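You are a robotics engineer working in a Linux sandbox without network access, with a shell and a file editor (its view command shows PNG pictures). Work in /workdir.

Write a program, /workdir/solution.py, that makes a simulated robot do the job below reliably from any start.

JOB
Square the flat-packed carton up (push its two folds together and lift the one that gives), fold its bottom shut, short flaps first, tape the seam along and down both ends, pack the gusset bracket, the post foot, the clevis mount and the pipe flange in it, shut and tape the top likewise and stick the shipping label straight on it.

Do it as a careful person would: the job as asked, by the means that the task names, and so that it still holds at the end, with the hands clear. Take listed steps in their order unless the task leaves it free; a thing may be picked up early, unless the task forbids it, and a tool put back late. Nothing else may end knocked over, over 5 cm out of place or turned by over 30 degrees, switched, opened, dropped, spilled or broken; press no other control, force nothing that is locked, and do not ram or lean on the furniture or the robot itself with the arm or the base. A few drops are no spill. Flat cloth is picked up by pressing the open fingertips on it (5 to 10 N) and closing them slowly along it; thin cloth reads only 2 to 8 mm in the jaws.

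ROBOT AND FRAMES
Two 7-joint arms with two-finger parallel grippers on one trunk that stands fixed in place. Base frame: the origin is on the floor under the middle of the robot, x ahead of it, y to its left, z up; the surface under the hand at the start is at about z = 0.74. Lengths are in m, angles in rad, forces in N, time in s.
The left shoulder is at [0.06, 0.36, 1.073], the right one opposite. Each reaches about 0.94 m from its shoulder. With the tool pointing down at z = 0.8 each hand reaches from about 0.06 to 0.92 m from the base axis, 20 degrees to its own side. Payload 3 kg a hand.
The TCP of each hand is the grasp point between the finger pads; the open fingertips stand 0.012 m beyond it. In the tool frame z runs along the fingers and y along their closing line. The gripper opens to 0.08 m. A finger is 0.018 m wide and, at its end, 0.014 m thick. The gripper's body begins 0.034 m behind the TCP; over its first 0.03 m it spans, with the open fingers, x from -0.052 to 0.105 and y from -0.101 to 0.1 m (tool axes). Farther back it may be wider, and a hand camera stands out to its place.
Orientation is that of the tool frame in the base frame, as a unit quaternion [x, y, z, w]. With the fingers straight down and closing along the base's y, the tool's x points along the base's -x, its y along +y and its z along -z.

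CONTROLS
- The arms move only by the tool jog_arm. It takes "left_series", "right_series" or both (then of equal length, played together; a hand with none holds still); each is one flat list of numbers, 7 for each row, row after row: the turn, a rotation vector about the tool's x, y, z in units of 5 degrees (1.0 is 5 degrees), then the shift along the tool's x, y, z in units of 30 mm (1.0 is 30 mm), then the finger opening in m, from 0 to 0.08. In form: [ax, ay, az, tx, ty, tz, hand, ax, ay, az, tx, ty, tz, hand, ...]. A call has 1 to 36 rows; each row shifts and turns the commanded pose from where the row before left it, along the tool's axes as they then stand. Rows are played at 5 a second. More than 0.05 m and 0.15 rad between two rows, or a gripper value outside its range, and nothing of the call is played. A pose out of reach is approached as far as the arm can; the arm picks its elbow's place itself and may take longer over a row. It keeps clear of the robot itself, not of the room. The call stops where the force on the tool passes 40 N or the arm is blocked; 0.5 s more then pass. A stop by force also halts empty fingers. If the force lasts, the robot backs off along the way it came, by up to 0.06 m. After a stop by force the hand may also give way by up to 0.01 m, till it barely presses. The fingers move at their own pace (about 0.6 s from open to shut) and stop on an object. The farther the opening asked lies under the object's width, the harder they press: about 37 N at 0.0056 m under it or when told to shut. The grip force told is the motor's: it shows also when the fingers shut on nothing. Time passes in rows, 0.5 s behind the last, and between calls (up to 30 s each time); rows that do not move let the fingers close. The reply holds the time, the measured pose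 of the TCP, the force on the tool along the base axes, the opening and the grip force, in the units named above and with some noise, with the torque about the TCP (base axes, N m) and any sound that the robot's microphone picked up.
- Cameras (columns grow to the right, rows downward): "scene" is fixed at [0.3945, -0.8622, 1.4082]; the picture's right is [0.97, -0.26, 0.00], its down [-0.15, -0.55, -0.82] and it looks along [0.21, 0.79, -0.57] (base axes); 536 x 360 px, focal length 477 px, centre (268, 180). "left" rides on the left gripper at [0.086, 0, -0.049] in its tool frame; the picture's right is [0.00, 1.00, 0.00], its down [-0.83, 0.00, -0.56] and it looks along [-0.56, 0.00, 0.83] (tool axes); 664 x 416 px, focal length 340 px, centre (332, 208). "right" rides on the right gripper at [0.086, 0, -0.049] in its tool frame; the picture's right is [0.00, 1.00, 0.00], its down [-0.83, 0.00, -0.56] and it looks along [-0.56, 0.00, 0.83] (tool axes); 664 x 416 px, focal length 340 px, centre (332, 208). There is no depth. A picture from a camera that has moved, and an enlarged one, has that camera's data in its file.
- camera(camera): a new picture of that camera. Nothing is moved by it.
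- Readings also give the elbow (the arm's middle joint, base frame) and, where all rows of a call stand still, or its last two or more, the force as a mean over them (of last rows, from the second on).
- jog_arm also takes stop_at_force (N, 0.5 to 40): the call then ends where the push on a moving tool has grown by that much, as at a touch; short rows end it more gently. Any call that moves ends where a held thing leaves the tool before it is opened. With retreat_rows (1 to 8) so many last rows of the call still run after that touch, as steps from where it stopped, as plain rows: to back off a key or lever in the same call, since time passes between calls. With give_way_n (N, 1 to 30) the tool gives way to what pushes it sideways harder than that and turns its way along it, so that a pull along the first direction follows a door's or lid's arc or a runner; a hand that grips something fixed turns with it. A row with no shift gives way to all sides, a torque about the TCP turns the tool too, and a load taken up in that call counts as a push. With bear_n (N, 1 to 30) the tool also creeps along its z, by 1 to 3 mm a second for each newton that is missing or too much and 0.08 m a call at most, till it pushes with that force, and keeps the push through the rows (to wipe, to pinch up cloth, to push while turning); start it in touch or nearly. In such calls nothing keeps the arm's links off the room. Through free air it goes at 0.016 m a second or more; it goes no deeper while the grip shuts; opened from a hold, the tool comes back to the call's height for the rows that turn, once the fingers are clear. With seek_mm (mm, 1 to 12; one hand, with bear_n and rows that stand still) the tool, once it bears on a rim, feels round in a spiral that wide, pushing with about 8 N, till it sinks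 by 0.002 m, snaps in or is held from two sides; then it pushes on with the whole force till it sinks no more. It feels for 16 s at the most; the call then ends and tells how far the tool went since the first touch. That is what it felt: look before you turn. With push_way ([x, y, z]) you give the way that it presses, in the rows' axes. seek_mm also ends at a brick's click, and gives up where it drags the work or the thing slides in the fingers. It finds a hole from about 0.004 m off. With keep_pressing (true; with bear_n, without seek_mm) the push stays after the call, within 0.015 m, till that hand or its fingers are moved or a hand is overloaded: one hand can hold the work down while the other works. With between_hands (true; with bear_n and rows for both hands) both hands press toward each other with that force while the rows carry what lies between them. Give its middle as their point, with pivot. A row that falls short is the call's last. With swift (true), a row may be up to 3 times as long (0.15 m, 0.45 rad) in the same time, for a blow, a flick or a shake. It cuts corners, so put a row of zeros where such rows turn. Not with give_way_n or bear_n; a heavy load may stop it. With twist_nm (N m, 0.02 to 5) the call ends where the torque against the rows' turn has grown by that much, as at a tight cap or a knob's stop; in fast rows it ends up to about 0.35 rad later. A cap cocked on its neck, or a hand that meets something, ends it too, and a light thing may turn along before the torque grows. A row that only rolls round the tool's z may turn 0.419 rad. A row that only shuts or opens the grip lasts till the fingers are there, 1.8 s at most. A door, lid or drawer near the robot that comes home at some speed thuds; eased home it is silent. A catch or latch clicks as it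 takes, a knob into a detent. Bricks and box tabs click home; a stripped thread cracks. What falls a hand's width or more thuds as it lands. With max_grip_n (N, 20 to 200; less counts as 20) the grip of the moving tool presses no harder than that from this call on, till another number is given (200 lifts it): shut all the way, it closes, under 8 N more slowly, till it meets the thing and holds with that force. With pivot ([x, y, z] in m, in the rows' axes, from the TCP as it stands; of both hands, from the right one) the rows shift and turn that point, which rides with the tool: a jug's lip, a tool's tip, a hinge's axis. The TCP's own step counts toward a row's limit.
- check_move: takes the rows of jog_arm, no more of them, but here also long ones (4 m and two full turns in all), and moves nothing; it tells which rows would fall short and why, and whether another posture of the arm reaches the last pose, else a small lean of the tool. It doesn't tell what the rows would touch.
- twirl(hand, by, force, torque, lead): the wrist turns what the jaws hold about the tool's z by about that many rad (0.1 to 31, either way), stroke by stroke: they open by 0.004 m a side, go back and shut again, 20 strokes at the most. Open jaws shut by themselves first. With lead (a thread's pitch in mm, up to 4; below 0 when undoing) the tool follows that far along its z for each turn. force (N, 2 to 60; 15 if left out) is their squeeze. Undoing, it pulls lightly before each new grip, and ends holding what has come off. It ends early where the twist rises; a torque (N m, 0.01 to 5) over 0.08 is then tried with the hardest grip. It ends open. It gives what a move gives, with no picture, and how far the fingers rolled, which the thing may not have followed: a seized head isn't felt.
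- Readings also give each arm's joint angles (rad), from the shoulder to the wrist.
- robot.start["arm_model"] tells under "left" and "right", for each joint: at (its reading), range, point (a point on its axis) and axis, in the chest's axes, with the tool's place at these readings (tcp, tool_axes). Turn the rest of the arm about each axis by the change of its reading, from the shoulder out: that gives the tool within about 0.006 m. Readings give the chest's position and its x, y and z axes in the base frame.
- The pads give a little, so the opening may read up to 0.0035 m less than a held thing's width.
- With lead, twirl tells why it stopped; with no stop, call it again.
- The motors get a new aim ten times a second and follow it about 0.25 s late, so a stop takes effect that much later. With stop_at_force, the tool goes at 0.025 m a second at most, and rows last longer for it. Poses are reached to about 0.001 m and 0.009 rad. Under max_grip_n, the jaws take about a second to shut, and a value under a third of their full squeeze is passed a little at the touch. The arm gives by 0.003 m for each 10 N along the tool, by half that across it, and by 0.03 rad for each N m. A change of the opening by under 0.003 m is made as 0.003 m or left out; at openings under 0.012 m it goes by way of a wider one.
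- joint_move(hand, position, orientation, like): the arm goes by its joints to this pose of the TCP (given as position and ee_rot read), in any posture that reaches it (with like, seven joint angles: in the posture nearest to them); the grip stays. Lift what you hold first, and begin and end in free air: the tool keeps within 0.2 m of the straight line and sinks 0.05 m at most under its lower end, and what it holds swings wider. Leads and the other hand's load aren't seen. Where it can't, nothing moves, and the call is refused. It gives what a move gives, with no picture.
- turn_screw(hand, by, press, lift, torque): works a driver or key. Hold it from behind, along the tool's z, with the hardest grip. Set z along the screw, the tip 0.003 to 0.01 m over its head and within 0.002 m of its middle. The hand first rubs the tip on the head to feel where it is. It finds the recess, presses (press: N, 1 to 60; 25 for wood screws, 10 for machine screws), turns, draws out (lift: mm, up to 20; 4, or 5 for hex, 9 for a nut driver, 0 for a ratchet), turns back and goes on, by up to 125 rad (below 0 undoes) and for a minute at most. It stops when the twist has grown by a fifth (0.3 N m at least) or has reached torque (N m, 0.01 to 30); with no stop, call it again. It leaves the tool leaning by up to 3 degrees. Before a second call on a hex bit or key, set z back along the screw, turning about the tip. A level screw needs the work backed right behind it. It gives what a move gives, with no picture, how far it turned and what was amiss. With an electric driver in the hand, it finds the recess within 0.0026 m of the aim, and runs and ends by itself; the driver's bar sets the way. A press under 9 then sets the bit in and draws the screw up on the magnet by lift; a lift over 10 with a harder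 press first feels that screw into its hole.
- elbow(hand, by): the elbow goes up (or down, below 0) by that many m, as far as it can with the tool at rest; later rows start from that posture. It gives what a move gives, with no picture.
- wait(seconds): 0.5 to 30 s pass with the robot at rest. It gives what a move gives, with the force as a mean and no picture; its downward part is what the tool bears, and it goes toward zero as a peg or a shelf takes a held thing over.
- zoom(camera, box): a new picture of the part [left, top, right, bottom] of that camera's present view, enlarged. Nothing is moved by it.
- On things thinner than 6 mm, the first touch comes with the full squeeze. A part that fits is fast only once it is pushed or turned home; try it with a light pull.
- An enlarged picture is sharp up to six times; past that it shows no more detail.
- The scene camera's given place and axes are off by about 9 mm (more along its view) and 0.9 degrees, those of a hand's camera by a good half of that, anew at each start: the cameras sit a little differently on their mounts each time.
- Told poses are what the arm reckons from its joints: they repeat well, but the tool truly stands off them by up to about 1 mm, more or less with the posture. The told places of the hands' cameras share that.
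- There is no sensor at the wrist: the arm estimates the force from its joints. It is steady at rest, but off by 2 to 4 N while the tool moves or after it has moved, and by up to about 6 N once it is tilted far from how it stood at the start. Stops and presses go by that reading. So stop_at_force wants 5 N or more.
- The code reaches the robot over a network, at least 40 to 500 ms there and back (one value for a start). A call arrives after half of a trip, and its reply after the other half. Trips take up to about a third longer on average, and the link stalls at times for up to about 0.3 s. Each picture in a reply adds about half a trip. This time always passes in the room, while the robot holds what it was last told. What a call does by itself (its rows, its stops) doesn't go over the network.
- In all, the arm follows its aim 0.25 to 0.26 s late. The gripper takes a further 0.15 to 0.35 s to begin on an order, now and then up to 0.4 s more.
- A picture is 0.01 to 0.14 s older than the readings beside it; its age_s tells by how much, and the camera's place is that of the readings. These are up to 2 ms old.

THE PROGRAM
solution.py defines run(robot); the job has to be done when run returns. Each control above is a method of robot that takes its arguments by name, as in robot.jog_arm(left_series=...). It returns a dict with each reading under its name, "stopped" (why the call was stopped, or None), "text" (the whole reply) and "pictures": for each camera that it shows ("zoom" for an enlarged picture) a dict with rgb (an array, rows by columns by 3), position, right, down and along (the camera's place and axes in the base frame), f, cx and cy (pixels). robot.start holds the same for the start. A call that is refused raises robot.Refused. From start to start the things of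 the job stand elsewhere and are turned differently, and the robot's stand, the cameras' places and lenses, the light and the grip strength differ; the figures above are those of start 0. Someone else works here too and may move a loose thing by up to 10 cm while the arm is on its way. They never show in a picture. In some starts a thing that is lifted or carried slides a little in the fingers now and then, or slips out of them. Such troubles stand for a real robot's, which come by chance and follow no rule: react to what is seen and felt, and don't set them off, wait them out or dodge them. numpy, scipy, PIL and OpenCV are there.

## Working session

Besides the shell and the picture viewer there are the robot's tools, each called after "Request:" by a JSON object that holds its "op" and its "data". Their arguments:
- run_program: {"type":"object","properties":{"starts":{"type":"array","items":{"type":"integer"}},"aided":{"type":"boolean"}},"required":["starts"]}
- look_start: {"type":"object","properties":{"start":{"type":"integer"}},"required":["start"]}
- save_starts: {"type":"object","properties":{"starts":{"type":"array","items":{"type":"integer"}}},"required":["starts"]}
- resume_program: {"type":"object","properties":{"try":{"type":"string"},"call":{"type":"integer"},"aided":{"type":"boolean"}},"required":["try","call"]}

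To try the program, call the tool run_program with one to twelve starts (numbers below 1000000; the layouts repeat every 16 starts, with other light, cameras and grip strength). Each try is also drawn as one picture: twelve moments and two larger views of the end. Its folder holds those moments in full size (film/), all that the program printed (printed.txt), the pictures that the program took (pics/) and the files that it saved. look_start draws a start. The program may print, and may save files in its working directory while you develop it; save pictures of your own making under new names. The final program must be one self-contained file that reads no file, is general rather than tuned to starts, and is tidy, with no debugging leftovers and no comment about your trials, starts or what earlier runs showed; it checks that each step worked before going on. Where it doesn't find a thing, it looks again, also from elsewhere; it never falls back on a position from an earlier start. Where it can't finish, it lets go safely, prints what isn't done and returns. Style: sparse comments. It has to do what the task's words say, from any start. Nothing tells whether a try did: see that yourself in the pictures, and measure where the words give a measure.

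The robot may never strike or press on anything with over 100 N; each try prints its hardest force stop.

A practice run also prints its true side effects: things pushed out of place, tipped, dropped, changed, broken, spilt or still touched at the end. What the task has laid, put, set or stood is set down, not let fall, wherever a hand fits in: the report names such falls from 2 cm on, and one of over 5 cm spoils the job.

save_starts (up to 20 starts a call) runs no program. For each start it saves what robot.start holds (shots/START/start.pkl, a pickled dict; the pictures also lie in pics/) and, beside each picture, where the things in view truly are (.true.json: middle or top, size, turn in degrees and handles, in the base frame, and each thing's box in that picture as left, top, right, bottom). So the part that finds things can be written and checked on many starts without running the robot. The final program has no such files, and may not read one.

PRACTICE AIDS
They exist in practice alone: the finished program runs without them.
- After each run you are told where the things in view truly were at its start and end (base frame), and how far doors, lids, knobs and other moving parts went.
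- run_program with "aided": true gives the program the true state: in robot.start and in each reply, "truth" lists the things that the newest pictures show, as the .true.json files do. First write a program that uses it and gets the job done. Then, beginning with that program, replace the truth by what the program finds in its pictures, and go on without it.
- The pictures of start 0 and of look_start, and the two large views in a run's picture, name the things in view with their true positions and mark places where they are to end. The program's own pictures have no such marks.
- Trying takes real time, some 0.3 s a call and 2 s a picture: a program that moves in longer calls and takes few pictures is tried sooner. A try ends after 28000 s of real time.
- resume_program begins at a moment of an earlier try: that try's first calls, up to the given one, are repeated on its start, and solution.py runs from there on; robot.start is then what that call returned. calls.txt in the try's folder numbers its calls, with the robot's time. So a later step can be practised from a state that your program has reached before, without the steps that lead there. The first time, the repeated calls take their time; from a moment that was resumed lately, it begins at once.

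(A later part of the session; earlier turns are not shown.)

```bash
cd /workdir && sed -n 331,800p src/40_job.py
```

```text
        hands.go(step=.02, **{hand: (hands.aim[hand][0] + turn @ vec(0, .02 * side, .01),) for hand, side in SIDE.items()})
        self.look_at_lying(vec(*self.lying[:3], 36))

    def open_up(self):
        for _ in range(3):
            if apart(self.lying, self.opening_place) < .02 and abs(self.lying[2] - self.opening_place[2]) < 6:
                break
            self.slide_flat()
        try:
            self.unfold()
        except Trouble:
            self.look_at_lying(vec(*self.lying[:3], 20))
            raise
        if self.lying[3] < 25:
            raise Trouble('the carton has not opened')

    def stand_up(self):
        """Takes the carton by the upper of its bottom flaps and stands it bottom up on the work place."""
        hands, (_, _, yaw, corner) = self.hands, self.lying
        along, depth = along_fold(self.lying), rot(Z, yaw) @ Y
        point = (at_height(self.lying, TABLE + 1.5 * BOARD + SHORT * sin(corner) + .012)
                 + along * (SHORT * cos(corner) + LONG / 2 - .04) - depth * (HALF_WALL + .055))
        axes = rot(Z, yaw) @ rot(X, 62) @ down()
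        hands.above(right=(point - .05 * depth, axes, .07))
        hands.go(right=(point - .055 * depth + .005 * Z,))
        hands.go(right=[(point - .005 * Z,), (point, axes, .035)], step=.02)
        hands.grip(right=0)
        try:
            if not hands.holds('right', BOARD):
                raise Trouble('the flap is not gripped')
            goal = self.work + rot(Z, WORK_YAW) @ vec(SHORT * cos(corner) / 2 - .04, SHORT * sin(corner) / 2, TABLE + .232)
            hands.go(right=[(point + .08 * Z,), (point + .17 * Z, rot(Z, yaw) @ rot(X, 35) @ down()),
                            (goal + .04 * Z, down(WORK_YAW))], step=.025, turn=6)
            hands.go(right=(goal - .015 * Z,), step=.006, feel=6)
        finally:
            hands.grip(right=.05)
            hands.go(right=(hands.aim['right'][0] - .07 * hands.aim['right'][1][:, 2],))
        self.look_at_box(Box(0, *self.work[:2], WORK_YAW, corner))

    def shear(self):
        """Holds the two short flaps and bends the corners past square and back."""
        hands, box = self.hands, self.box

        def pose(hand, share, corner, lean=10, out=.056, opening=0.):
            side, yaw = -SIDE[hand], box.yaw + (WORK_YAW - box.yaw) * share
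            turn = rot(Z, yaw + corner - 90)
            point = (box.centre + (self.work - box.centre) * share + rot(Z, yaw) @ vec(side * LONG / 2, 0, box.rim - BOARD)
                     + turn @ vec(side * (BOARD / 2 + out * sin(lean)), 0, out * cos(lean)))
            return point, turn @ rot(Y, side * lean) @ down(90 * side), opening

        def go(step, *way):
            hands.go(step=step, turn=6, **{hand: [pose(hand, *point) for point in way] for hand in HANDS})

        hands.above(**{hand: pose(hand, 0, box.corner, 0, .15, .05) for hand in reversed(HANDS)})
        go(.025, (0, box.corner, 0, .056, .05))
        try:
            go(.02, (0, box.corner, 0, .056, .02), *[(0, box.corner, 0)] * 2, (0, box.corner))
            if not all(hands.holds(hand, BOARD) for hand in HANDS):
                raise Trouble('the short flaps are not gripped')
            go(.02, *[(share, box.corner + (130 - box.corner) * share) for share in np.linspace(0, 1, 13)])
            go(.002, *[(1, 142)] * 3)
            go(.02, *[(1, corner) for corner in np.linspace(142, 94, 7)])
        finally:
            hands.grip(left=.04, right=.04)
        go(.02, (1, 94, 10, .13, .04))

    def out_of_square(self, pictures=None):
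        box = self.box
        return ((not 86 < box.corner < 98 or apart(box.centre, self.work) > .025 or abs(box.yaw - WORK_YAW) > 7)
                and 'the carton does not stand square on the work place')

    def bend_square(self):
        self.work_on_box(self.shear, lambda: [Box(0, *self.work[:2], WORK_YAW, 90, *self.box.values()[4:]), self.box],
                         self.out_of_square)

    def square_up(self):
        self.attempt(self.open_up)
        self.attempt(self.stand_up)
        self.bend_square()

    # ------------------------------------------------------------ the flaps

    def spread(self, sides, far):
        """Bends two opposite flaps outward so far that they stay out of the hands' way."""
        hands, box = self.hands, self.box

        def poses(angle, out, gap=0., lean=15):
            return {hand: box.on_flap(side, max(0, box.flaps[side]) if angle is None else angle, out, gap,
                                      lean * (.6 if side == FAR else 1) if side != BACK else min(lean, 13), face=-1) for hand, side in zip(HANDS, sides)}

        def go(step, *way):
            hands.go(step=step, **{hand: [point[hand] for point in way] for hand in HANDS})

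        hands.above(**poses(None, .15, .01, 18))
        go(.03, poses(None, .11, .006, 18), poses(None, .058, .006, 18))
        go(.012, *[poses(-angle, .055, lean=15 + max(0, angle - 90) / 4) for angle in np.linspace(0, far, 14)])
        go(.02, *[poses(-angle, .055) for angle in (100, 80, 50, 30)], poses(-10, .15, lean=20))

    def fold_short_flaps(self):
        hands, box = self.hands, self.box
        ways = {}
        for hand, side, lean in (('left', NEAR, 24), ('right', FAR, 14)):
            def pose(angle, out, more=0.):
                return box.on_flap(side, angle, under_flap(angle, lean, out) + more, lean=lean)
            first = min(box.flaps[side], 20) - np.interp(box.flaps[side], (-69, 0), (7, 14))
            ways[hand] = ([pose(first, .065, .025), pose(first, .065, .003)],
                          [pose(angle, .06 - max(angle, 0) * .00012) for angle in np.linspace(first, 120, 18)],
                          [pose(angle, .047) for angle in (90, 65, 40)] + [pose(10, .15)])
        hands.above(**{hand: way[0][0] for hand, way in ways.items()})
        for k, step in enumerate((.03, .012, .02)):
            hands.go(step=step, **{hand: way[k] for hand, way in ways.items()})

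    def fold_long_flaps(self):
        """The left hand holds the short flaps under the front one, then folds the back one and stays on the seam."""
        hands, box = self.hands, self.box

        def front(angle, out=.06, more=0.):
            return box.on_flap(FRONT, angle, under_flap(angle, 32, out) + more, lean=32, along=-.06, opening=.04)

        def back(angle, out=.06, more=0., gap=0.):
            lean = np.interp(angle, (0, 80), (22, 0))
            axes = rot(Z, box.yaw) @ rot(X, -lean) @ rot(Y, -20) @ down()
            point, upright, _ = box.on_flap(BACK, angle, under_flap(angle, lean, out) + more, gap, along=-.075)
            return by_tip(point + upright @ PAD, axes, PAD + .032 * Y, .05)

        def behind(pose, side):
            first = min(box.flaps[side], 10) - 7
            return [pose(first + 16, more=.05), pose(first, more=.02), pose(first, more=.003)]

        def arc(pose, side, end):
            return [pose(angle, .066 - max(0, angle + 20) * .00022) for angle in np.linspace(min(box.flaps[side], 10) - 5, end, 15)]

        def over(along, across, above):
            return by_tip(box.at(along, across, above), down(box.yaw - 90), PAD, .08)

        hands.above(right=front(-25, .2), left=over(0, .048, .15))
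        hands.go(step=.03, left=over(0, .048, .07 if box.flaps[BACK] < 0 else .1), right=behind(front, FRONT))
        if box.flaps[BACK] < 0:
            hands.go(step=.008, left=over(0, .048, .0055))
        hands.go(step=.012, right=arc(front, FRONT, 60))
        hands.go(step=.02, left=[over(0, .055, .09), over(-.02, .14, .13)], right=[front(60, .049), front(75, .045)])
        hands.go(step=.004, right=front(85, .043))
        hands.go(step=.03, left=[back(-30, .17)] + behind(back, BACK))
        hands.go(step=.012, left=arc(back, BACK, 75))
        hands.go(step=.004, left=[back(85, .045), back(90, .045, gap=-.004)])
        hands.go(step=.02, right=[front(60), front(0, .15)])

    def spread_until(self, sides, far):
        self.work_on_box(lambda: self.spread(sides, far), lambda: [self.box.having(-far / 2, *sides), self.box],
                         lambda _: max(self.box.flaps[side] for side in sides) > 20 - far / 2 and 'a flap is not spread')

    def shut_short_flaps(self):
        self.work_on_box(self.fold_short_flaps, lambda: [self.box.having(60, NEAR, FAR), self.box],
                         lambda _: min(self.box.flaps[NEAR], self.box.flaps[FAR]) < 30 and 'a short flap is not folded')

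    # ------------------------------------------------------------ taping

    def take_gun(self):
        """Gives the pose at which the gun was gripped and its nose in the tool frame."""
        hands = self.hands
        near = ('right', at_height(self.gun, 1.1) - .14 * X, at_height(self.gun, TABLE), 0)
        self.gun = self.seek('tape gun', find_gun, [near] + RIGHT_VIEWS)
        heights = relief(self.crates, [])

        def grip():
            pose = placed([GUN_GRIP], *self.gun)[0], down(self.gun[2]), .05
            return shifted(pose, np.clip(.002 - headroom(heights, pose), 0, .012) * Z, .05)

        hands.swing('right', at_height(grip()[0], 1.02), grip()[1])
        hands.go(right=shifted(grip(), .1 * Z, .08))
        hands.grip(right=.08)
        place, found = refit(GUN_RED, self.gun, [hands.picture('right')], Picture.scarlet)
        if found < .35 or apart(place, self.gun) > .012:
            raise Trouble('the tape gun is not where it was')
        self.gun = place
        pose = grip()
        hands.go(right=shifted(pose, .04 * Z, .05))
        hands.go(right=pose, step=.01, feel=10)
        hands.grip(right=0)
        if not hands.holds('right', .022):
            hands.grip(right=.05)
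            raise Trouble('the tape gun is not gripped')
        point, axes, _ = hands.aim['right']
        return (point, axes), axes.T @ (placed([GUN_NOSE], *self.gun)[0] - point)

    def raise_gun(self, nose):
        """Brings the gun nose down over the carton's far end and gives its droop in the fingers."""
        hands, box = self.hands, self.box
        hands.go(right=(hands.aim['right'][0] + .22 * Z,), step=.03)
        hands.go(right=[(box.at(.13, 0, .07), rot(Z, box.yaw) @ rot(Y, 10) @ frame(Y, X))] * 3, tip=nose, turn=6)
        droop = gun_droop(hands.picture('right'))
        if not hands.holds('right', .022) or droop is None or abs(droop) > 20:
            raise Trouble('the tape gun has slipped')
        return droop

    def run_tape(self, nose, droop):
        """Up the far wall, along the seam and down the near wall, where tilting the gun cuts the tape."""
        hands, box = self.hands, self.box
        ahead, shift, nose = rot(Z, box.yaw) @ X, np.zeros(3), rot(Y, droop) @ nose

        def roll(step, *way):
            hands.go(right=[(box.at(along, 0, above) + shift, rot(Z, box.yaw) @ rot(Y, -lean) @ frame(Y, X) @ rot(Y, -droop))
                            for along, above, lean in way], tip=nose, step=step, turn=4 if step < .04 else 6)

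        def press_on_wall(along, above, lean):
            inward = -np.sign(along) * ahead
            for _ in range(5):
                roll(.003, (along, above, lean))
                give = (by_tip(*hands.aim['right'][:2], -nose)[0] - by_tip(*hands.pose('right'), -nose)[0]) @ inward
                shift[:] += inward * (.006 - give)
                if give > .0035:
                    return
            raise Trouble('the roller does not meet the wall')

        def press_on_top(unloaded):
            for _ in range(4):
                roll(.002, (.095, .008, 0))
                load = hands.force('right')[2] - unloaded
                if 4 < load < 15:
                    return
                shift[2] += np.clip((load - 9) / 3500, -.003, .005)

        def on_back_flap(gap):
            return shifted(box.on_flap(BACK, 90, .024, gap, lean=40), at_height(shift, 0), .08)

        roll(.02, (.135, .02, -15), (.128, -.047, -17))
        unloaded = hands.force('right')[2]
        press_on_wall(.108, -.047, -17)
        roll(.004, (.108, 0, -17))
        roll(.002, (.106, .006, -12), (.1, .008, 0))
        press_on_top(unloaded)
        roll(.004, (.04, .008, 5))
        hands.go(left=[(box.at(-.08, 0, .04),), (box.at(-.09, .1, .06),), (box.at(-.05, .12, .06), on_back_flap(0)[1]),
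                       on_back_flap(.02)], step=.03)
        hands.go(left=on_back_flap(-.002), step=.004)
        roll(.006, (-.1, .008, 15))
        roll(.003, (-.112, .011, 25), (-.124, .009, 40), (-.129, 0, 52), (-.126, -.012, 56), (-.119, -.014, 58))
        press_on_wall(-.113, -.016, 58)
        roll(.004, (-.113, -.053, 58))
        roll(.003, (-.115, -.053, 53), (-.116, -.053, 47), (-.118, -.053, 40))
        roll(.008, (-.15, -.048, 40))
        hands.go(left=on_back_flap(.1), step=.02)
        roll(.03, (-.17, .06, 25))

    def put_gun_back(self, rest, nose):
        hands, (point, axes) = self.hands, rest
        hands.withdraw('left')
        hands.go(right=[(self.box.at(along, across, .1), rot(Z, self.box.yaw) @ frame(Y, X)) for along, across in ((-.08, 0), (.08, -.15))],
                 tip=nose)
        hands.go(right=(point + .3 * Z, axes), turn=6)
        hands.go(right=(point + .05 * Z,), step=.03)
        hands.go(right=(point + .005 * Z,), step=.01)
        hands.go(right=(point - .005 * Z,), step=.003, feel=6)
        hands.grip(right=.05)
        hands.go(right=(point + .15 * Z,))

    def shut_and_tape(self):
        hands = self.hands
        self.fold_long_flaps()
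        self.box = self.box.having(90, *SIDES)
        self.follow_box(self.side_view('right', self.box.at(0, 0, -.05)))
        hands.picture('left')
        rest, nose = self.attempt(self.take_gun)
        hands.picture('right')
        try:
            self.run_tape(nose, self.raise_gun(nose))
            hands.picture('right')
        finally:
            self.put_gun_back(rest, nose)

    def untaped(self, pictures):
        return min(self.box.flaps[FRONT], self.box.flaps[BACK]) < 75 and 'the long flaps are not held shut'

    def shut(self):
        self.shut_short_flaps()
        self.work_on_box(self.shut_and_tape, lambda: [self.box.having(90, *SIDES), self.box.having(45, *SIDES), self.box],
                         self.untaped)

    def shut_bottom(self):
        self.spread_until((BACK, FRONT), 110)
        if self.out_of_square():
            self.bend_square()
        self.shut()

    # ------------------------------------------------------------ turning over and packing

    def quarter_turn(self):
        """The right hand turns the carton a quarter, far end down, about a fingertip of the left one."""
        hands, box = self.hands, self.box
        start, goal, roll = at_height(box.centre, box.middle), at_height(self.work, TABLE + LONG / 2 + BOARD), 55
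        if box.turns:
            start += rot(Z, box.yaw) @ vec(-.037, 0, .01)
            goal, roll = self.work + rot(Z, WORK_YAW) @ vec(.01, 0, TABLE + .089), 80

        def poses(point, share, gap):
            turn = rot(Z, box.yaw + (WORK_YAW - box.yaw) * share)
            across = turn @ Y * (SHORT / 2 + BOARD + gap)
            level = rot(Y, 70) @ down()
            return {'right': by_tip(point - across, turn @ rot(Y, 90 * share - roll) @ rot(Z, -90) @ level, vec(.009, 0, .012), .06),
                    'left': by_tip(point + across, turn @ rot(Z, 102) @ level, vec(.009, -.012, .012), 0)}

        def go(step, *way):
            hands.go(step=step, turn=6, **{hand: [point[hand] for point in way] for hand in HANDS})

        hands.above(**poses(start, 0, .03))
        go(.03, poses(start, 0, .02))
        go(.006, poses(start, 0, .004))
        go(.003, poses(start, 0, -.003))
        go(.015, *[poses(at_height(start + (goal - start) * share, TABLE + .18), share, -.003) for share in np.linspace(0, 1, 16)],
           poses(goal + .01 * Z, 1, -.003))
        go(.004, poses(goal - .001 * Z, 1, -.003))
        go(.005, poses(goal, 1, .004), poses(goal, 1, .025))

    def turn_upright(self):
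        def expected():
            states = [Box(n, *self.work[:2], WORK_YAW, 90, *(STRAIGHT if n else SHUT)) for n in range(3)]
            return sorted(states, key=lambda box: abs(box.turns - self.box.turns - .9))

        while self.box.turns < 2:
            turns = self.box.turns
            self.work_on_box(self.quarter_turn, expected, lambda _: self.box.turns <= turns and 'the carton has not turned')

    def pack_part(self, name):
        hands, kind = self.hands, PARTS[name]
        grip = self.choose_grip(name, self.parts[name], self.heights(name, self.box), True)
        if grip is None:
            self.park(name)
            grip = self.choose_grip(name, self.parts[name], self.heights(name, self.box), True)
        self.take_part(name, grip)
        self.follow_box(hands.picture('right'))
        box = self.box
        self.carry(name, (self.parts[name][2] + grip[0], box.yaw - 90), grip[1], box.at(*kind.slot), box.rim + .095,
                   rot(rot(Z, box.yaw) @ Y, -12 * np.sign(kind.slot[0])))
        hands.go(left=(box.at(*kind.slot, .01),), step=.025)
        hands.go(left=(box.at(*kind.slot, -.053),), step=.005, feel=6)
        if hands.pose('left')[0][2] > box.rim - .03:
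            raise Trouble(f'the {name} does not go down into the carton')
        hands.grip(left=kind.width + .01)
        self.packed.append(name)
        del self.parts[name]
        hands.go(left=(hands.aim['left'][0] + .12 * Z,), step=.02)

    def pack(self):
        self.turn_upright()
        self.spread_until((BACK, FRONT), 135)
        self.spread_until((NEAR, FAR), 135)
        for name in PARTS:
            self.handle(self.pack_part, name)
        self.look_at_box(self.box)

    # ------------------------------------------------------------ the label

    def take_label(self):
        hands = self.hands
        near = ('left', at_height(self.label, 1.04) - .15 * X, at_height(self.label, CRATE_TOP), 0)
        self.label = self.seek('label', find_label, [near] + LEFT_VIEWS)
        axes, ahead = slant(self.label[2]), rot(Z, self.label[2]) @ X
        pose = by_tip(at_height(self.label, CRATE_TOP + .0005) - .041 * ahead, axes, FINGERTIP, .04)
        hands.swing('left', pose[0] - .08 * ahead + .2 * Z, axes, elbow=30)
        hands.go(left=shifted(pose, -.06 * ahead, .04), step=.03)
        hands.go(left=pose, step=.01)
        hands.go(left=[shifted(pose, .002 * ahead + .004 * Z, .02), shifted(pose, .005 * ahead + .012 * Z, .006),
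                       shifted(pose, .006 * ahead + .015 * Z, 0)], step=.004)
        hands.grip(left=0)
        hands.go(left=shifted(pose, .04 * Z), step=.006)
        hands.go(left=shifted(pose, .15 * Z), step=.008)
        hands.picture('left')

    def lay_label(self):
        """Its free end touches first and is pressed on by the right hand before the left lets go."""
        hands, box = self.hands, self.box
        across, ahead = .035, rot(Z, box.yaw) @ X

        def held(angle, length=.096):
            return by_tip(box.at(.057 - length * cos(angle), across, .002 + length * sin(angle)), slant(box.yaw), FINGERTIP)

        def finger(along, above):
            return by_tip(box.at(along, across, .0135 + above), rot(Z, box.yaw) @ rot(Y, 20) @ down(180), PAD, .035)

        hands.go(left=shifted(held(55), .04 * Z), step=.03)
        hands.picture('right')
        hands.picture('left')
        hands.go(left=[held(angle) for angle in range(55, 29, -5)] + [held(angle, .095) for angle in (25, 20, 15, 12)], step=.005)
        hands.swing('right', box.at(.15, -.1, .22), finger(0, 0)[1])
        hands.picture('right')
        hands.go(right=[finger(.07, .08), finger(.045, .01)], step=.02)
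        hands.go(right=[finger(.045, -.004), finger(.045, .006), finger(.015, .006), finger(.015, -.004)], step=.003)
        hands.grip(left=.012)
        point = hands.aim['left'][0]
        hands.go(left=[(point - .02 * ahead,), (point - .05 * ahead + .01 * Z,)], step=.004)
        hands.go(left=(point + rot(Z, box.yaw) @ vec(-.11, .1, .11),), step=.03)
        for along in (-.015, -.045):
            hands.go(right=[finger(along + .03, .01), finger(along, .01), finger(along, -.004)], step=.004)
        hands.go(right=finger(-.04, .1), step=.02)

    def stick_label(self):
        self.take_label()
        self.lay_label()
        self.look_at_box(self.box)

    def steps(self):
        return [('finding the things', self.survey), ('making room', self.make_room), ('squaring the carton up', self.square_up),
                ('shutting and taping the bottom', self.shut_bottom), ('packing the parts', self.pack),
                ('shutting and taping the top', self.shut), ('sticking the label on', self.stick_label)]


def run(robot):
    job = Job(robot)
    steps = job.steps()
    try:
        while steps:
            steps[0][1]()
            steps.pop(0)
    except (Trouble, robot.Refused) as trouble:
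        print(f'Stopped: {trouble}. Not done: {"; ".join(name for name, _ in steps)}.')
    job.hands.withdraw()
```

```bash
cd /workdir && cat src/20_vision.py src/25_things.py src/28_box.py
```

```text
# ---------------------------------------------------------------- pictures and outline fitting

class Camera:
    """What is learned about a camera: its mounting error and its colour of the bare table."""

    def __init__(self):
        self.mount = np.zeros(6)
        self.tint = None


class Picture:
    def __init__(self, shot, camera):
        self.camera = camera
        self.rgb = shot['rgb']
        self.focal, self.centre = shot['f'], vec(shot['cx'], shot['cy']) - .5
        self.told = vec(*shot['position']), np.column_stack([shot['right'], shot['down'], shot['along']])
        log = np.log(cv2.GaussianBlur(self.rgb.astype('f4'), (0, 0), .8) + 6)
        warm, red = log[..., 0] - log[..., 2], log[..., 0] - log[..., 1]
        if camera.tint is None:
            camera.tint = self.table_tint(warm, red, log[..., 1])
        self.light, self.warm, self.red = log[..., 1], warm - camera.tint[0], red - camera.tint[1]

    def table_tint(self, warm, red, light):
        """The commonest colour among the light, slightly warm pixels."""
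        pale = (light > np.percentile(light, 60)) & (warm > -.15) & (warm < .45)
        count, bins = np.histogram(warm[pale], np.arange(-.15, .46, .01))
        table = pale & (abs(warm - bins[np.convolve(count, [1, 2, 3, 2, 1], 'same').argmax()] - .005) < .03)
        return float(np.median(warm[table])), float(np.median(red[table]))

    def pose(self):
        (position, axes), mount = self.told, self.camera.mount
        return position + axes @ mount[:3], axes @ Rotation.from_rotvec(mount[3:]).as_matrix()

    def project(self, points):
        position, axes = self.pose()
        local = (points - position) @ axes
        return self.centre + self.focal * local[..., :2] / np.maximum(local[..., 2:], .01)

    def on_level(self, pixels, z):
        position, axes = self.pose()
        flat = (np.asarray(pixels, float) - self.centre) / self.focal
        rays = flat @ axes[:, :2].T + axes[:, 2]
        return position + rays * (z - position[2]) / np.minimum(rays[..., 2:], -1e-3)

    def shows(self, pixels, margin=3):
        height, width = self.light.shape
        u, v = pixels[..., 0], pixels[..., 1]
        aside, below = np.moveaxis((pixels - self.centre) / self.focal, -1, 0)
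        fingers = (below > .27) & (abs(aside) > .3) & (abs(aside) < .9)
        return (u > margin) & (u < width - margin) & (v > margin) & (v < height - margin) & ~fingers

    def sample(self, image, pixels):
        grid = np.atleast_2d(np.moveaxis(pixels, -1, 0)[0]).shape
        where = np.ascontiguousarray(pixels.reshape(*grid, 2), 'f4')
        values = cv2.remap(image, where, None, cv2.INTER_LINEAR, borderMode=cv2.BORDER_REPLICATE)
        return values.reshape(pixels.shape[:-1])

    def card(self):
        return ramp(self.warm, 0, .4) * ramp(self.red, .55, .4)

    def metal(self):
        return np.maximum(ramp(self.warm, 0, -.12) * ramp(self.warm, -.7, -.5), self.glare())

    def glare(self):
        return ramp(self.rgb.min(axis=2).astype('f4'), 240, 252)

    def scarlet(self):
        return ramp(self.red - .55 * self.warm, .05, .3) * ramp(self.red, .2, .5)

    def blue(self):
        return ramp(self.warm, -.6, -.9)

    def bare(self):
        return ramp(abs(self.warm), .13, .04)

    def paper(self):
        usual = np.median(self.light[abs(self.warm) < .04])
        return np.maximum(ramp(self.warm, 0, -.07) * ramp(np.exp(self.light - usual), .5, 1.3), self.glare())


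def ramp(values, zero, one):
    return np.clip((values - zero) / (one - zero), 0, 1)


def outline(picture, solids, spacing=4):
    """Points on the joint silhouette of convex solids: vertex pairs, shares between them, outward normals."""
    pixels = picture.project(np.vstack(solids))
    starts = np.cumsum([0] + [len(solid) for solid in solids])
    hulls = [a + cv2.convexHull(pixels[a:b].astype('f4'), returnPoints=False)[:, 0] for a, b in zip(starts, starts[1:])]
    first, second = np.concatenate(hulls), np.concatenate([np.roll(hull, -1) for hull in hulls])
    sides = pixels[second] - pixels[first]
    lengths = np.linalg.norm(sides, axis=1) + 1e-9
    normals = np.column_stack([sides[:, 1], -sides[:, 0]]) / lengths[:, None]
    counts = np.diff(np.round(np.r_[0, np.cumsum(np.minimum(lengths, 900))] / spacing)).astype(int)
    side = np.repeat(np.arange(len(first)), counts)
    share = np.concatenate([(np.arange(n) + .5) / max(n, 1) for n in counts])
    points = pixels[first[side]] + sides[side] * share[:, None]
    beyond = (points + .02 * normals[side]) @ normals.T - np.sum(pixels[first] * normals, axis=1)
    cover = np.maximum.reduceat(beyond, np.cumsum([0] + [len(hull) for hull in hulls[:-1]]), axis=1)
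    keep = (cover > 0).all(axis=1) & picture.shows(points)
    return first[side[keep]], second[side[keep]], share[keep, None], normals[side[keep]]


def find_edges(picture, image, points, normals, reach):
    """Along each normal, how far off the image steps down, and by how much."""
    steps = np.arange(-reach - 3, reach + 3.1, .5)
    profile = picture.sample(image, points[:, None] + normals[:, None] * steps[:, None])
    kernel = np.float32([[1, 1, 1, 1, .8, .5, 0, -.5, -.8, -1, -1, -1, -1]]) / 5.3
    drop = cv2.filter2D(profile, -1, kernel)
    best = 6 + (drop * np.exp(-.3 * (steps / reach) ** 2))[:, 6:-6].argmax(axis=1)
    before, peak, after = (drop[np.arange(len(best)), best + k] for k in (-1, 0, 1))
    fine = np.clip((after - before) / np.maximum(4 * peak - 2 * before - 2 * after, 1e-6), -.5, .5)
    return steps[best] + .5 * fine, peak


def fit(shape, guess, spread, pictures, colour, reaches=(12, 8, 5, 3, 3), cameras=()):
    """Fits shape(*values) to the outlines in the pictures, and with it the mounts of the given cameras.

    Gives the values and the share of the outline that was found where they put it."""
    size = len(guess)
    prior = np.concatenate([guess] + [np.zeros(6) for _ in cameras])
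    spread = np.concatenate([spread] + [[.004] * 3 + [.007] * 3 for _ in cameras])
    values = np.concatenate([guess] + [camera.mount for camera in cameras]).astype(float)
    images = [colour(picture) for picture in pictures]
    free = np.flatnonzero(spread)

    def positions(values, marks):
        for k, camera in enumerate(cameras):
            camera.mount = values[size + 6 * k:size + 6 * k + 6]
        corners = np.vstack(shape(*values[:size]))
        return [picture.project(corners[a] + (corners[b] - corners[a]) * share)
                for picture, (a, b, share, _) in zip(pictures, marks)]

    def across(values, marks):
        return np.concatenate([np.sum(p * mark[3], axis=1) for p, mark in zip(positions(values, marks), marks)])

    found = 0.
    for reach in reaches:
        marks = [outline(picture, shape(*values[:size])) for picture in pictures]
        edges = [find_edges(picture, image, points, mark[3], reach) for picture, image, points, mark
                 in zip(pictures, images, positions(values, marks), marks) if len(points)]
        if not edges:
            return values[:size], 0.
        miss, strength = np.hstack(edges)
        now = across(values, marks)
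        slopes = np.column_stack([across(values + np.eye(len(values))[k] * spread[k] / 100, marks) - now
                                  for k in free]) * 100
        change = np.zeros(len(free))
        for scale in (reach / 2, reach / 3, reach / 4, reach / 4):
            weight = ramp(strength, .15, .5) / (1 + ((miss - slopes @ change) / scale) ** 2) ** 2 / scale ** 2 / 4
            weighted = slopes.T * weight
            change = np.linalg.solve(weighted @ slopes + np.eye(len(free)),
                                     weighted @ miss - (values - prior)[free] / spread[free])
        values[free] += change * spread[free]
        found = np.mean((strength > .25) & (abs(miss - slopes @ change) < 1.5))
        positions(values, marks)
    corners = np.vstack(shape(*values[:size]))
    return values[:size], found * max(picture.shows(picture.project(corners)).mean() for picture in pictures)


def rough_fit(shape, guess, spans, pictures, colour):
    """Varies one value after another within its span until the shape covers the colour best."""
    images = [cv2.resize(colour(picture) - .5, None, fx=.5, fy=.5, interpolation=cv2.INTER_AREA) for picture in pictures]

    def cover(values):
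        total, solids = 0., shape(*values)
        for picture, image in zip(pictures, images):
            mask = np.zeros(image.shape, 'u1')
            for solid in solids:
                cv2.fillConvexPoly(mask, cv2.convexHull((picture.project(solid) * 4).astype('i4')), 1, shift=3)
            total += image[mask > 0].sum()
        return total - 25 * np.sum(abs(values - guess)[free] / np.array(spans)[free])

    values, free = np.array(guess, float), np.flatnonzero(spans)
    for scale in (1, .6, .3, .15):
        for k in free:
            values = max((values + np.eye(len(values))[k] * spans[k] * scale * n for n in np.linspace(-1, 1, 9)), key=cover)
    return values


CELL = .003
MAP = np.stack(np.meshgrid(np.arange(.2, 1.1, CELL), np.arange(-.9, .6, CELL), indexing='ij'), -1)


def cell(points):
    index = np.round((points[..., :2] - MAP[0, 0]) / CELL).astype(int)
    return np.clip(index[..., 0], 0, MAP.shape[0] - 1), np.clip(index[..., 1], 0, MAP.shape[1] - 1)


def from_above(pictures, colour, z):
    """The pictures' colour laid on the level z; NaN where a picture doesn't show it."""
    layers = []
    for picture in pictures:
        pixels = picture.project(np.dstack([MAP, np.full(MAP.shape[:2], z)]))
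        layers.append(np.ma.masked_where(~picture.shows(pixels), picture.sample(colour(picture), pixels)))
    return np.ma.array(layers)


def stencil(solids, origin, shape):
    mask = np.zeros(shape, 'u1')
    for solid in solids:
        corners = np.round((solid[:, 1::-1] - origin[::-1]) / CELL * 8).astype('i4')
        cv2.fillConvexPoly(mask, cv2.convexHull(corners), 1, shift=3)
    return mask


def search(pictures, colour, solids, z, yaws, count):
    """The likeliest places (x, y, yaw) of a flat outline on the level z."""
    view = from_above(pictures, colour, z).mean(axis=0).filled(0).astype('f4')
    radius = int(max(np.linalg.norm(solid[:, :2], axis=1).max() for solid in solids) / CELL)
    rim = 3 + radius // 20
    half, brush = radius + rim + 2, np.ones((2 * rim + 1,) * 2)
    scores = []
    for yaw in yaws:
        mask = stencil(placed(solids, 0, 0, yaw), -vec(half, half) * CELL, (2 * half + 1,) * 2)
        inner, outer = mask - cv2.erode(mask, brush), cv2.dilate(mask, brush) - mask
        scores.append(cv2.filter2D(view, -1, inner / inner.sum() - outer / outer.sum()))
    best, places = np.max(scores, axis=0), []
    for _ in range(count):
        spot = np.unravel_index(best.argmax(), best.shape)
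        if best[spot] < .25:
            break
        places.append(vec(*MAP[spot], yaws[np.argmax([score[spot] for score in scores])]))
        best[np.linalg.norm(MAP - MAP[spot], axis=2) < .04] = 0
    return places


# ---------------------------------------------------------------- the things and how they are found

LONG, SHORT, BOARD, HALF_WALL, FLAP = .21, .15, .0036, .0505, .075
NEAR, FAR, FRONT, BACK = 180, 0, -90, 90
SIDES = (NEAR, FAR, FRONT, BACK)
STRAIGHT, SHUT = (0, 0, 0, 0), (90, 90, 90, 90)
CRATE_TOP = TABLE + .075


def carton_solids(corner, upper, lower):
    """Walls and flaps round the tube's middle; a flap's angle is 0 in line with its wall and 90 when shut."""
    slant, solids = vec(cos(corner), sin(corner), 0), []
    walls = ((-LONG / 2 * X, -slant, SHORT), (LONG / 2 * X, slant, SHORT),
             (-SHORT / 2 * slant, X, LONG), (SHORT / 2 * slant, -X, LONG))
    for (middle, along, length), top, bottom in zip(walls, upper, lower):
        axes = np.array([along, np.cross(along, Z), Z])
        hinge = HALF_WALL - (BOARD if length == SHORT else 0)
        solids.append(block((-length / 2, length / 2), (0, BOARD), (-hinge, hinge)) @ axes + middle)
        flap = block((BOARD - length / 2, length / 2 - BOARD), (-BOARD / 2, BOARD / 2), (0, FLAP))
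        for end, angle in ((1, top), (-1, bottom)):
            solids.append((flap @ rot(X, -angle) + (0, BOARD / 2, hinge)) * (1, 1, end) @ axes + middle)
    return solids


def lying_carton(x, y, yaw, corner=2.):
    """(x, y) is the left fold; yaw points from it to the right fold."""
    along = vec(cos(yaw), sin(yaw), 0)
    middle = vec(x, y, TABLE + BOARD + SHORT / 2 * sin(corner)) + along * (LONG + SHORT * cos(corner)) / 2
    return [solid @ np.array([along, Z, np.cross(along, Z)]) + middle
            for solid in carton_solids(corner, STRAIGHT, STRAIGHT)]


def plate(length, width, height):
    x, y = length / 2, width / 2
    return np.vstack([block((-x, x), (.002 - y, y - .002), (0, height)), block((.002 - x, x - .002), (-y, y), (0, height))])


def lug(y):
    rim = [(.015 * cos(a), .023 + .015 * sin(a)) for a in range(0, 181, 30)] + [(.015, 0), (-.015, 0)]
    return np.array([(x, y + side, z) for x, z in rim for side in (-.002, .002)])


class Kind:
    """A sort of part: its solids, the turn after which it looks the same, its grip and its place in the carton.

    The hand's yaw is the part's plus `across`; `tilt` raises the hand's camera over the carton's rim."""

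    def __init__(self, solids, period, grip, width, across, slot, tilt):
        self.solids, self.period, self.grip, self.width = solids, period, vec(*grip), width
        self.across, self.slot, self.tilt = across, slot, tilt
        self.radius = np.linalg.norm(solids[0][:, :2], axis=1).max()

    def grip_pose(self, place, turn, tilt, rise, play):
        return placed([self.grip], *place)[0] + rise * Z, down(place[2] + turn) @ rot(Y, tilt), self.width + play


PARTS = {
    'post foot': Kind([plate(.07, .05, .004), block((-.014, .014), (-.014, .014), (0, .038))],
                      180, (0, 0, .038), .028, 90, (-.042, .04), 15),
    'gusset bracket': Kind([plate(.06, .048, .003), block((-.03, -.027), (-.024, .024), (0, .038)),
                            np.vstack([block((-.027, .02), (-.0015, .0015), [0]), (-.027, 0, .034)])],
                           360, (-.0285, 0, .038), .048, 0, (.042, -.008), 10),
    'clevis mount': Kind([plate(.064, .044, .004), lug(-.012), lug(.012)],
                         180, (0, 0, .035), .028, 0, (.042, .035), 15),
    'pipe flange': Kind([cylinder(0, 0, .027, (0, .004)), cylinder(0, 0, .0133, (0, .036))],
                        0, (0, 0, .036), .027, 0, (-.042, -.018), 0),
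}
GUN_HANDLE = np.vstack([block((-.149, -.025), (-.0277, -.0063), (.016, .042)),
                        block((-.149, -.025), (-.0237, -.0103), (.012, .046)),
                        block((-.1515, -.0225), (-.0237, -.0103), (.016, .042))])
GUN_RED = [GUN_HANDLE, cylinder(.0366, .0103, .0367, (.052, .053))]
GUN = [GUN_HANDLE, cylinder(.0366, .0103, .054, (0, .058)), block((-.045, .04), (-.035, .03), (0, .01)),
       np.vstack([cylinder(.141, -.05, .012, (0, .058)), block([.05], (-.045, .04), (0, .058))])]
GUN_GRIP, GUN_NOSE = vec(-.034, -.017, .029), vec(.145, -.055, .029)
LABEL = [block((-.057, .057), (-.038, .038), (.0748, .075))]
FEEDER = [block((-.033, .085), (-.06, .06), (0, .075))] + LABEL


def refit(solids, place, pictures, colour, reaches=(10, 6, 4, 3, 3), turns=True):
    return fit(lambda *pose: placed(solids, *pose), place, (.02, .02, 20 * turns), pictures, colour, reaches)


def best_of(results, least):
    """The best fit's values, or None where none is good enough."""
    values, found = max(results, key=lambda result: result[1], default=(None, 0))
    return values if found >= least else None


def find_flat_carton(pictures, least=.7):
    sheet = [block((0, LONG + SHORT), (-.125, .125), [0])]
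    places = search(pictures, Picture.card, sheet, TABLE + .008, range(-177, 0, 3), 1)
    return best_of([fit(lying_carton, place, (.02, .02, 5), pictures, Picture.card) for place in places], least)


def find_gun(pictures):
    places = search(pictures, Picture.scarlet, GUN_RED, TABLE + .048, range(-180, 180, 4), 2)
    return best_of([refit(GUN_RED, place, pictures, Picture.scarlet) for place in places], .6)


def gun_droop(picture):
    """How far the held gun has turned nose down in the fingers, from where its handle's edges converge."""
    rows = np.arange(150, 330, 3)
    patches = cv2.connectedComponents((picture.scarlet() > .2).astype('u1'))[1][rows]
    handle = patches == np.bincount(patches[:, 270:400].ravel(), minlength=2)[1:].argmax() + 1
    widths = handle.shape[1] - handle.argmax(axis=1) - handle[:, ::-1].argmax(axis=1)
    slope, offset = np.polyfit(rows, widths, 1)
    if slope > -.05 or np.std(widths - slope * rows - offset) > 6:
        return None
    ray = (0, (-offset / slope - picture.centre[1]) / picture.focal, 1)
    ray = CAMERA_AXES @ Rotation.from_rotvec(picture.camera.mount[3:]).apply(ray)
    return heading((-ray[0], ray[2]))


def find_label(pictures):
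    places = search(pictures, Picture.paper, LABEL, TABLE + .075, range(-90, 90, 5), 4)
    return best_of([refit(LABEL, place, pictures, Picture.paper) for place in places], .65)


def find_parts(pictures, names, on_table):
    """Where the named parts stand; every metal patch on the table is tried as each of them."""
    tried = []
    for x, y, _ in search(pictures, Picture.metal, [cylinder(0, 0, .031, [0])], TABLE + .006, [0], 12):
        for name in names if on_table(x, y) else ():
            kind = PARTS[name]
            rough = [refit(kind.solids, (x, y, yaw), pictures, Picture.metal, (12, 7, 4), kind.period > 0)
                     for yaw in range(0, kind.period or 1, 30)]
            tried.append((name, *refit(kind.solids, best_of(rough, 0), pictures, Picture.metal, (4, 3, 3), kind.period > 0)))
    found = {}
    for name, place, share in sorted(tried, key=lambda trial: -trial[2]):
        if share > .5 and name not in found and all(np.hypot(*(place - p)[:2]) > .035 for p in found.values()):
            found[name] = place
    return found


def find_edge(pictures):
    """The x of the table's front edge."""
    bare = from_above(pictures, Picture.bare, TABLE).min(axis=0).filled(0)[:, abs(MAP[0, :, 1] + .15) < .5]
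    share = bare.mean(axis=1)
    return MAP[4 + np.argmax(share[5:] - share[:-5]) - 1, 0, 0]


def find_crates(pictures):
    """The cells of the map that are blue both at the crates' foot and at their rim."""
    foot, rim = (from_above(pictures, Picture.blue, z).min(axis=0).filled(1) > .4 for z in (TABLE, CRATE_TOP))
    return cv2.dilate(cv2.erode((foot & rim).astype('u1'), np.ones((3, 3))), np.ones((7, 7))) > 0


# ---------------------------------------------------------------- the standing carton and the room round it

PAD = vec(0, 0, .003)
FINGERTIP = vec(0, 0, .012)


class Box:
    """The opened carton. It stands bottom up (0), on its end (1) or upright (2), by the quarter turns made."""

    def __init__(self, turns, x, y, yaw, corner=90., *flaps):
        self.turns, self.centre, self.yaw, self.corner = turns, vec(x, y, 0), yaw, corner
        self.flaps = dict(zip(SIDES, flaps or STRAIGHT))
        self.middle = TABLE + (FLAP + HALF_WALL, LONG / 2 + BOARD, HALF_WALL + BOARD / 2)[turns]
        self.rim = self.middle + HALF_WALL + .0008

    def values(self):
        return vec(*self.centre[:2], self.yaw, self.corner, *self.flaps.values())

    def having(self, angle, *sides):
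        box = Box(self.turns, *self.values())
        box.flaps.update(dict.fromkeys(sides, angle))
        return box

    def solids(self):
        axes = rot(Z, self.yaw) @ rot(Y, -90 * (self.turns == 1))
        solids = carton_solids(self.corner, self.flaps.values(), SHUT if self.turns else STRAIGHT)
        return [solid @ axes.T + at_height(self.centre, self.middle) for solid in solids]

    def at(self, along, across, above=0.):
        return self.centre + rot(Z, self.yaw) @ vec(along, across, self.rim + above)

    def on_flap(self, side, angle, out, gap=0., lean=20, opening=.06, along=0., face=1):
        """Both fingertips against a flap at this angle, `out` from its hinge, on its outer face (1) or inner (-1)."""
        turn = rot(Z, self.yaw + side + 180)
        half, lower = (LONG / 2, BOARD) if side in (NEAR, FAR) else (SHORT / 2, 0)
        point = vec(-half - BOARD / 2, along, self.rim - lower) + rot(Y, angle) @ vec(-face * (.012 + gap), 0, out)
        return by_tip(self.centre + turn @ point, turn @ rot(Y, -lean) @ down(), PAD, opening)


def under_flap(angle, lean, out):
    """How far from the hinge the fingertips must stay for the fingers to clear the edge of a spread flap."""
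    wedge = -angle - lean
    return max(out, FLAP - (.012 * cos(wedge) - .0085) / sin(wedge)) if wedge > 3 else out


def relief(crates, solids):
    """The heights of everything on the table, a little widened."""
    heights = np.where(crates, CRATE_TOP, TABLE)
    for solid in solids:
        heights = np.maximum(heights, stencil([solid], MAP[0, 0], heights.shape) * solid[:, 2].max())
    return cv2.dilate(heights, np.ones((3, 3)))


def hand_points(opening, margin=0.):
    """Points on the underside of a hand, in its tool frame."""
    across, both = np.linspace(-.1 - margin, .1 + margin, 21), vec(-1, 1)
    return np.vstack([block((-.022 - margin, 0, .022 + margin), across, [-.036]), block(both * (.033 + margin), across, (-.052, -.1)),
                      block([-.052 - margin], (-.017, 0, .017), [-.04]),
                      block((.06, .075, .09, .105 + margin), (-.022, 0, .022), (-.035, -.06, -.08)),
                      block((-.009, .009), np.outer(both, opening / 2 + vec(0, .007, .014 + margin)).ravel(), [.012]),
                      block((-.01, .01), both * (opening / 2 + .021 + margin), [-.02])])


def headroom(heights, pose, margin=.003):
    points = hand_points(pose[2], margin) @ pose[1].T + pose[0]
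    return np.min(points[:, 2] - heights[cell(points)])
```

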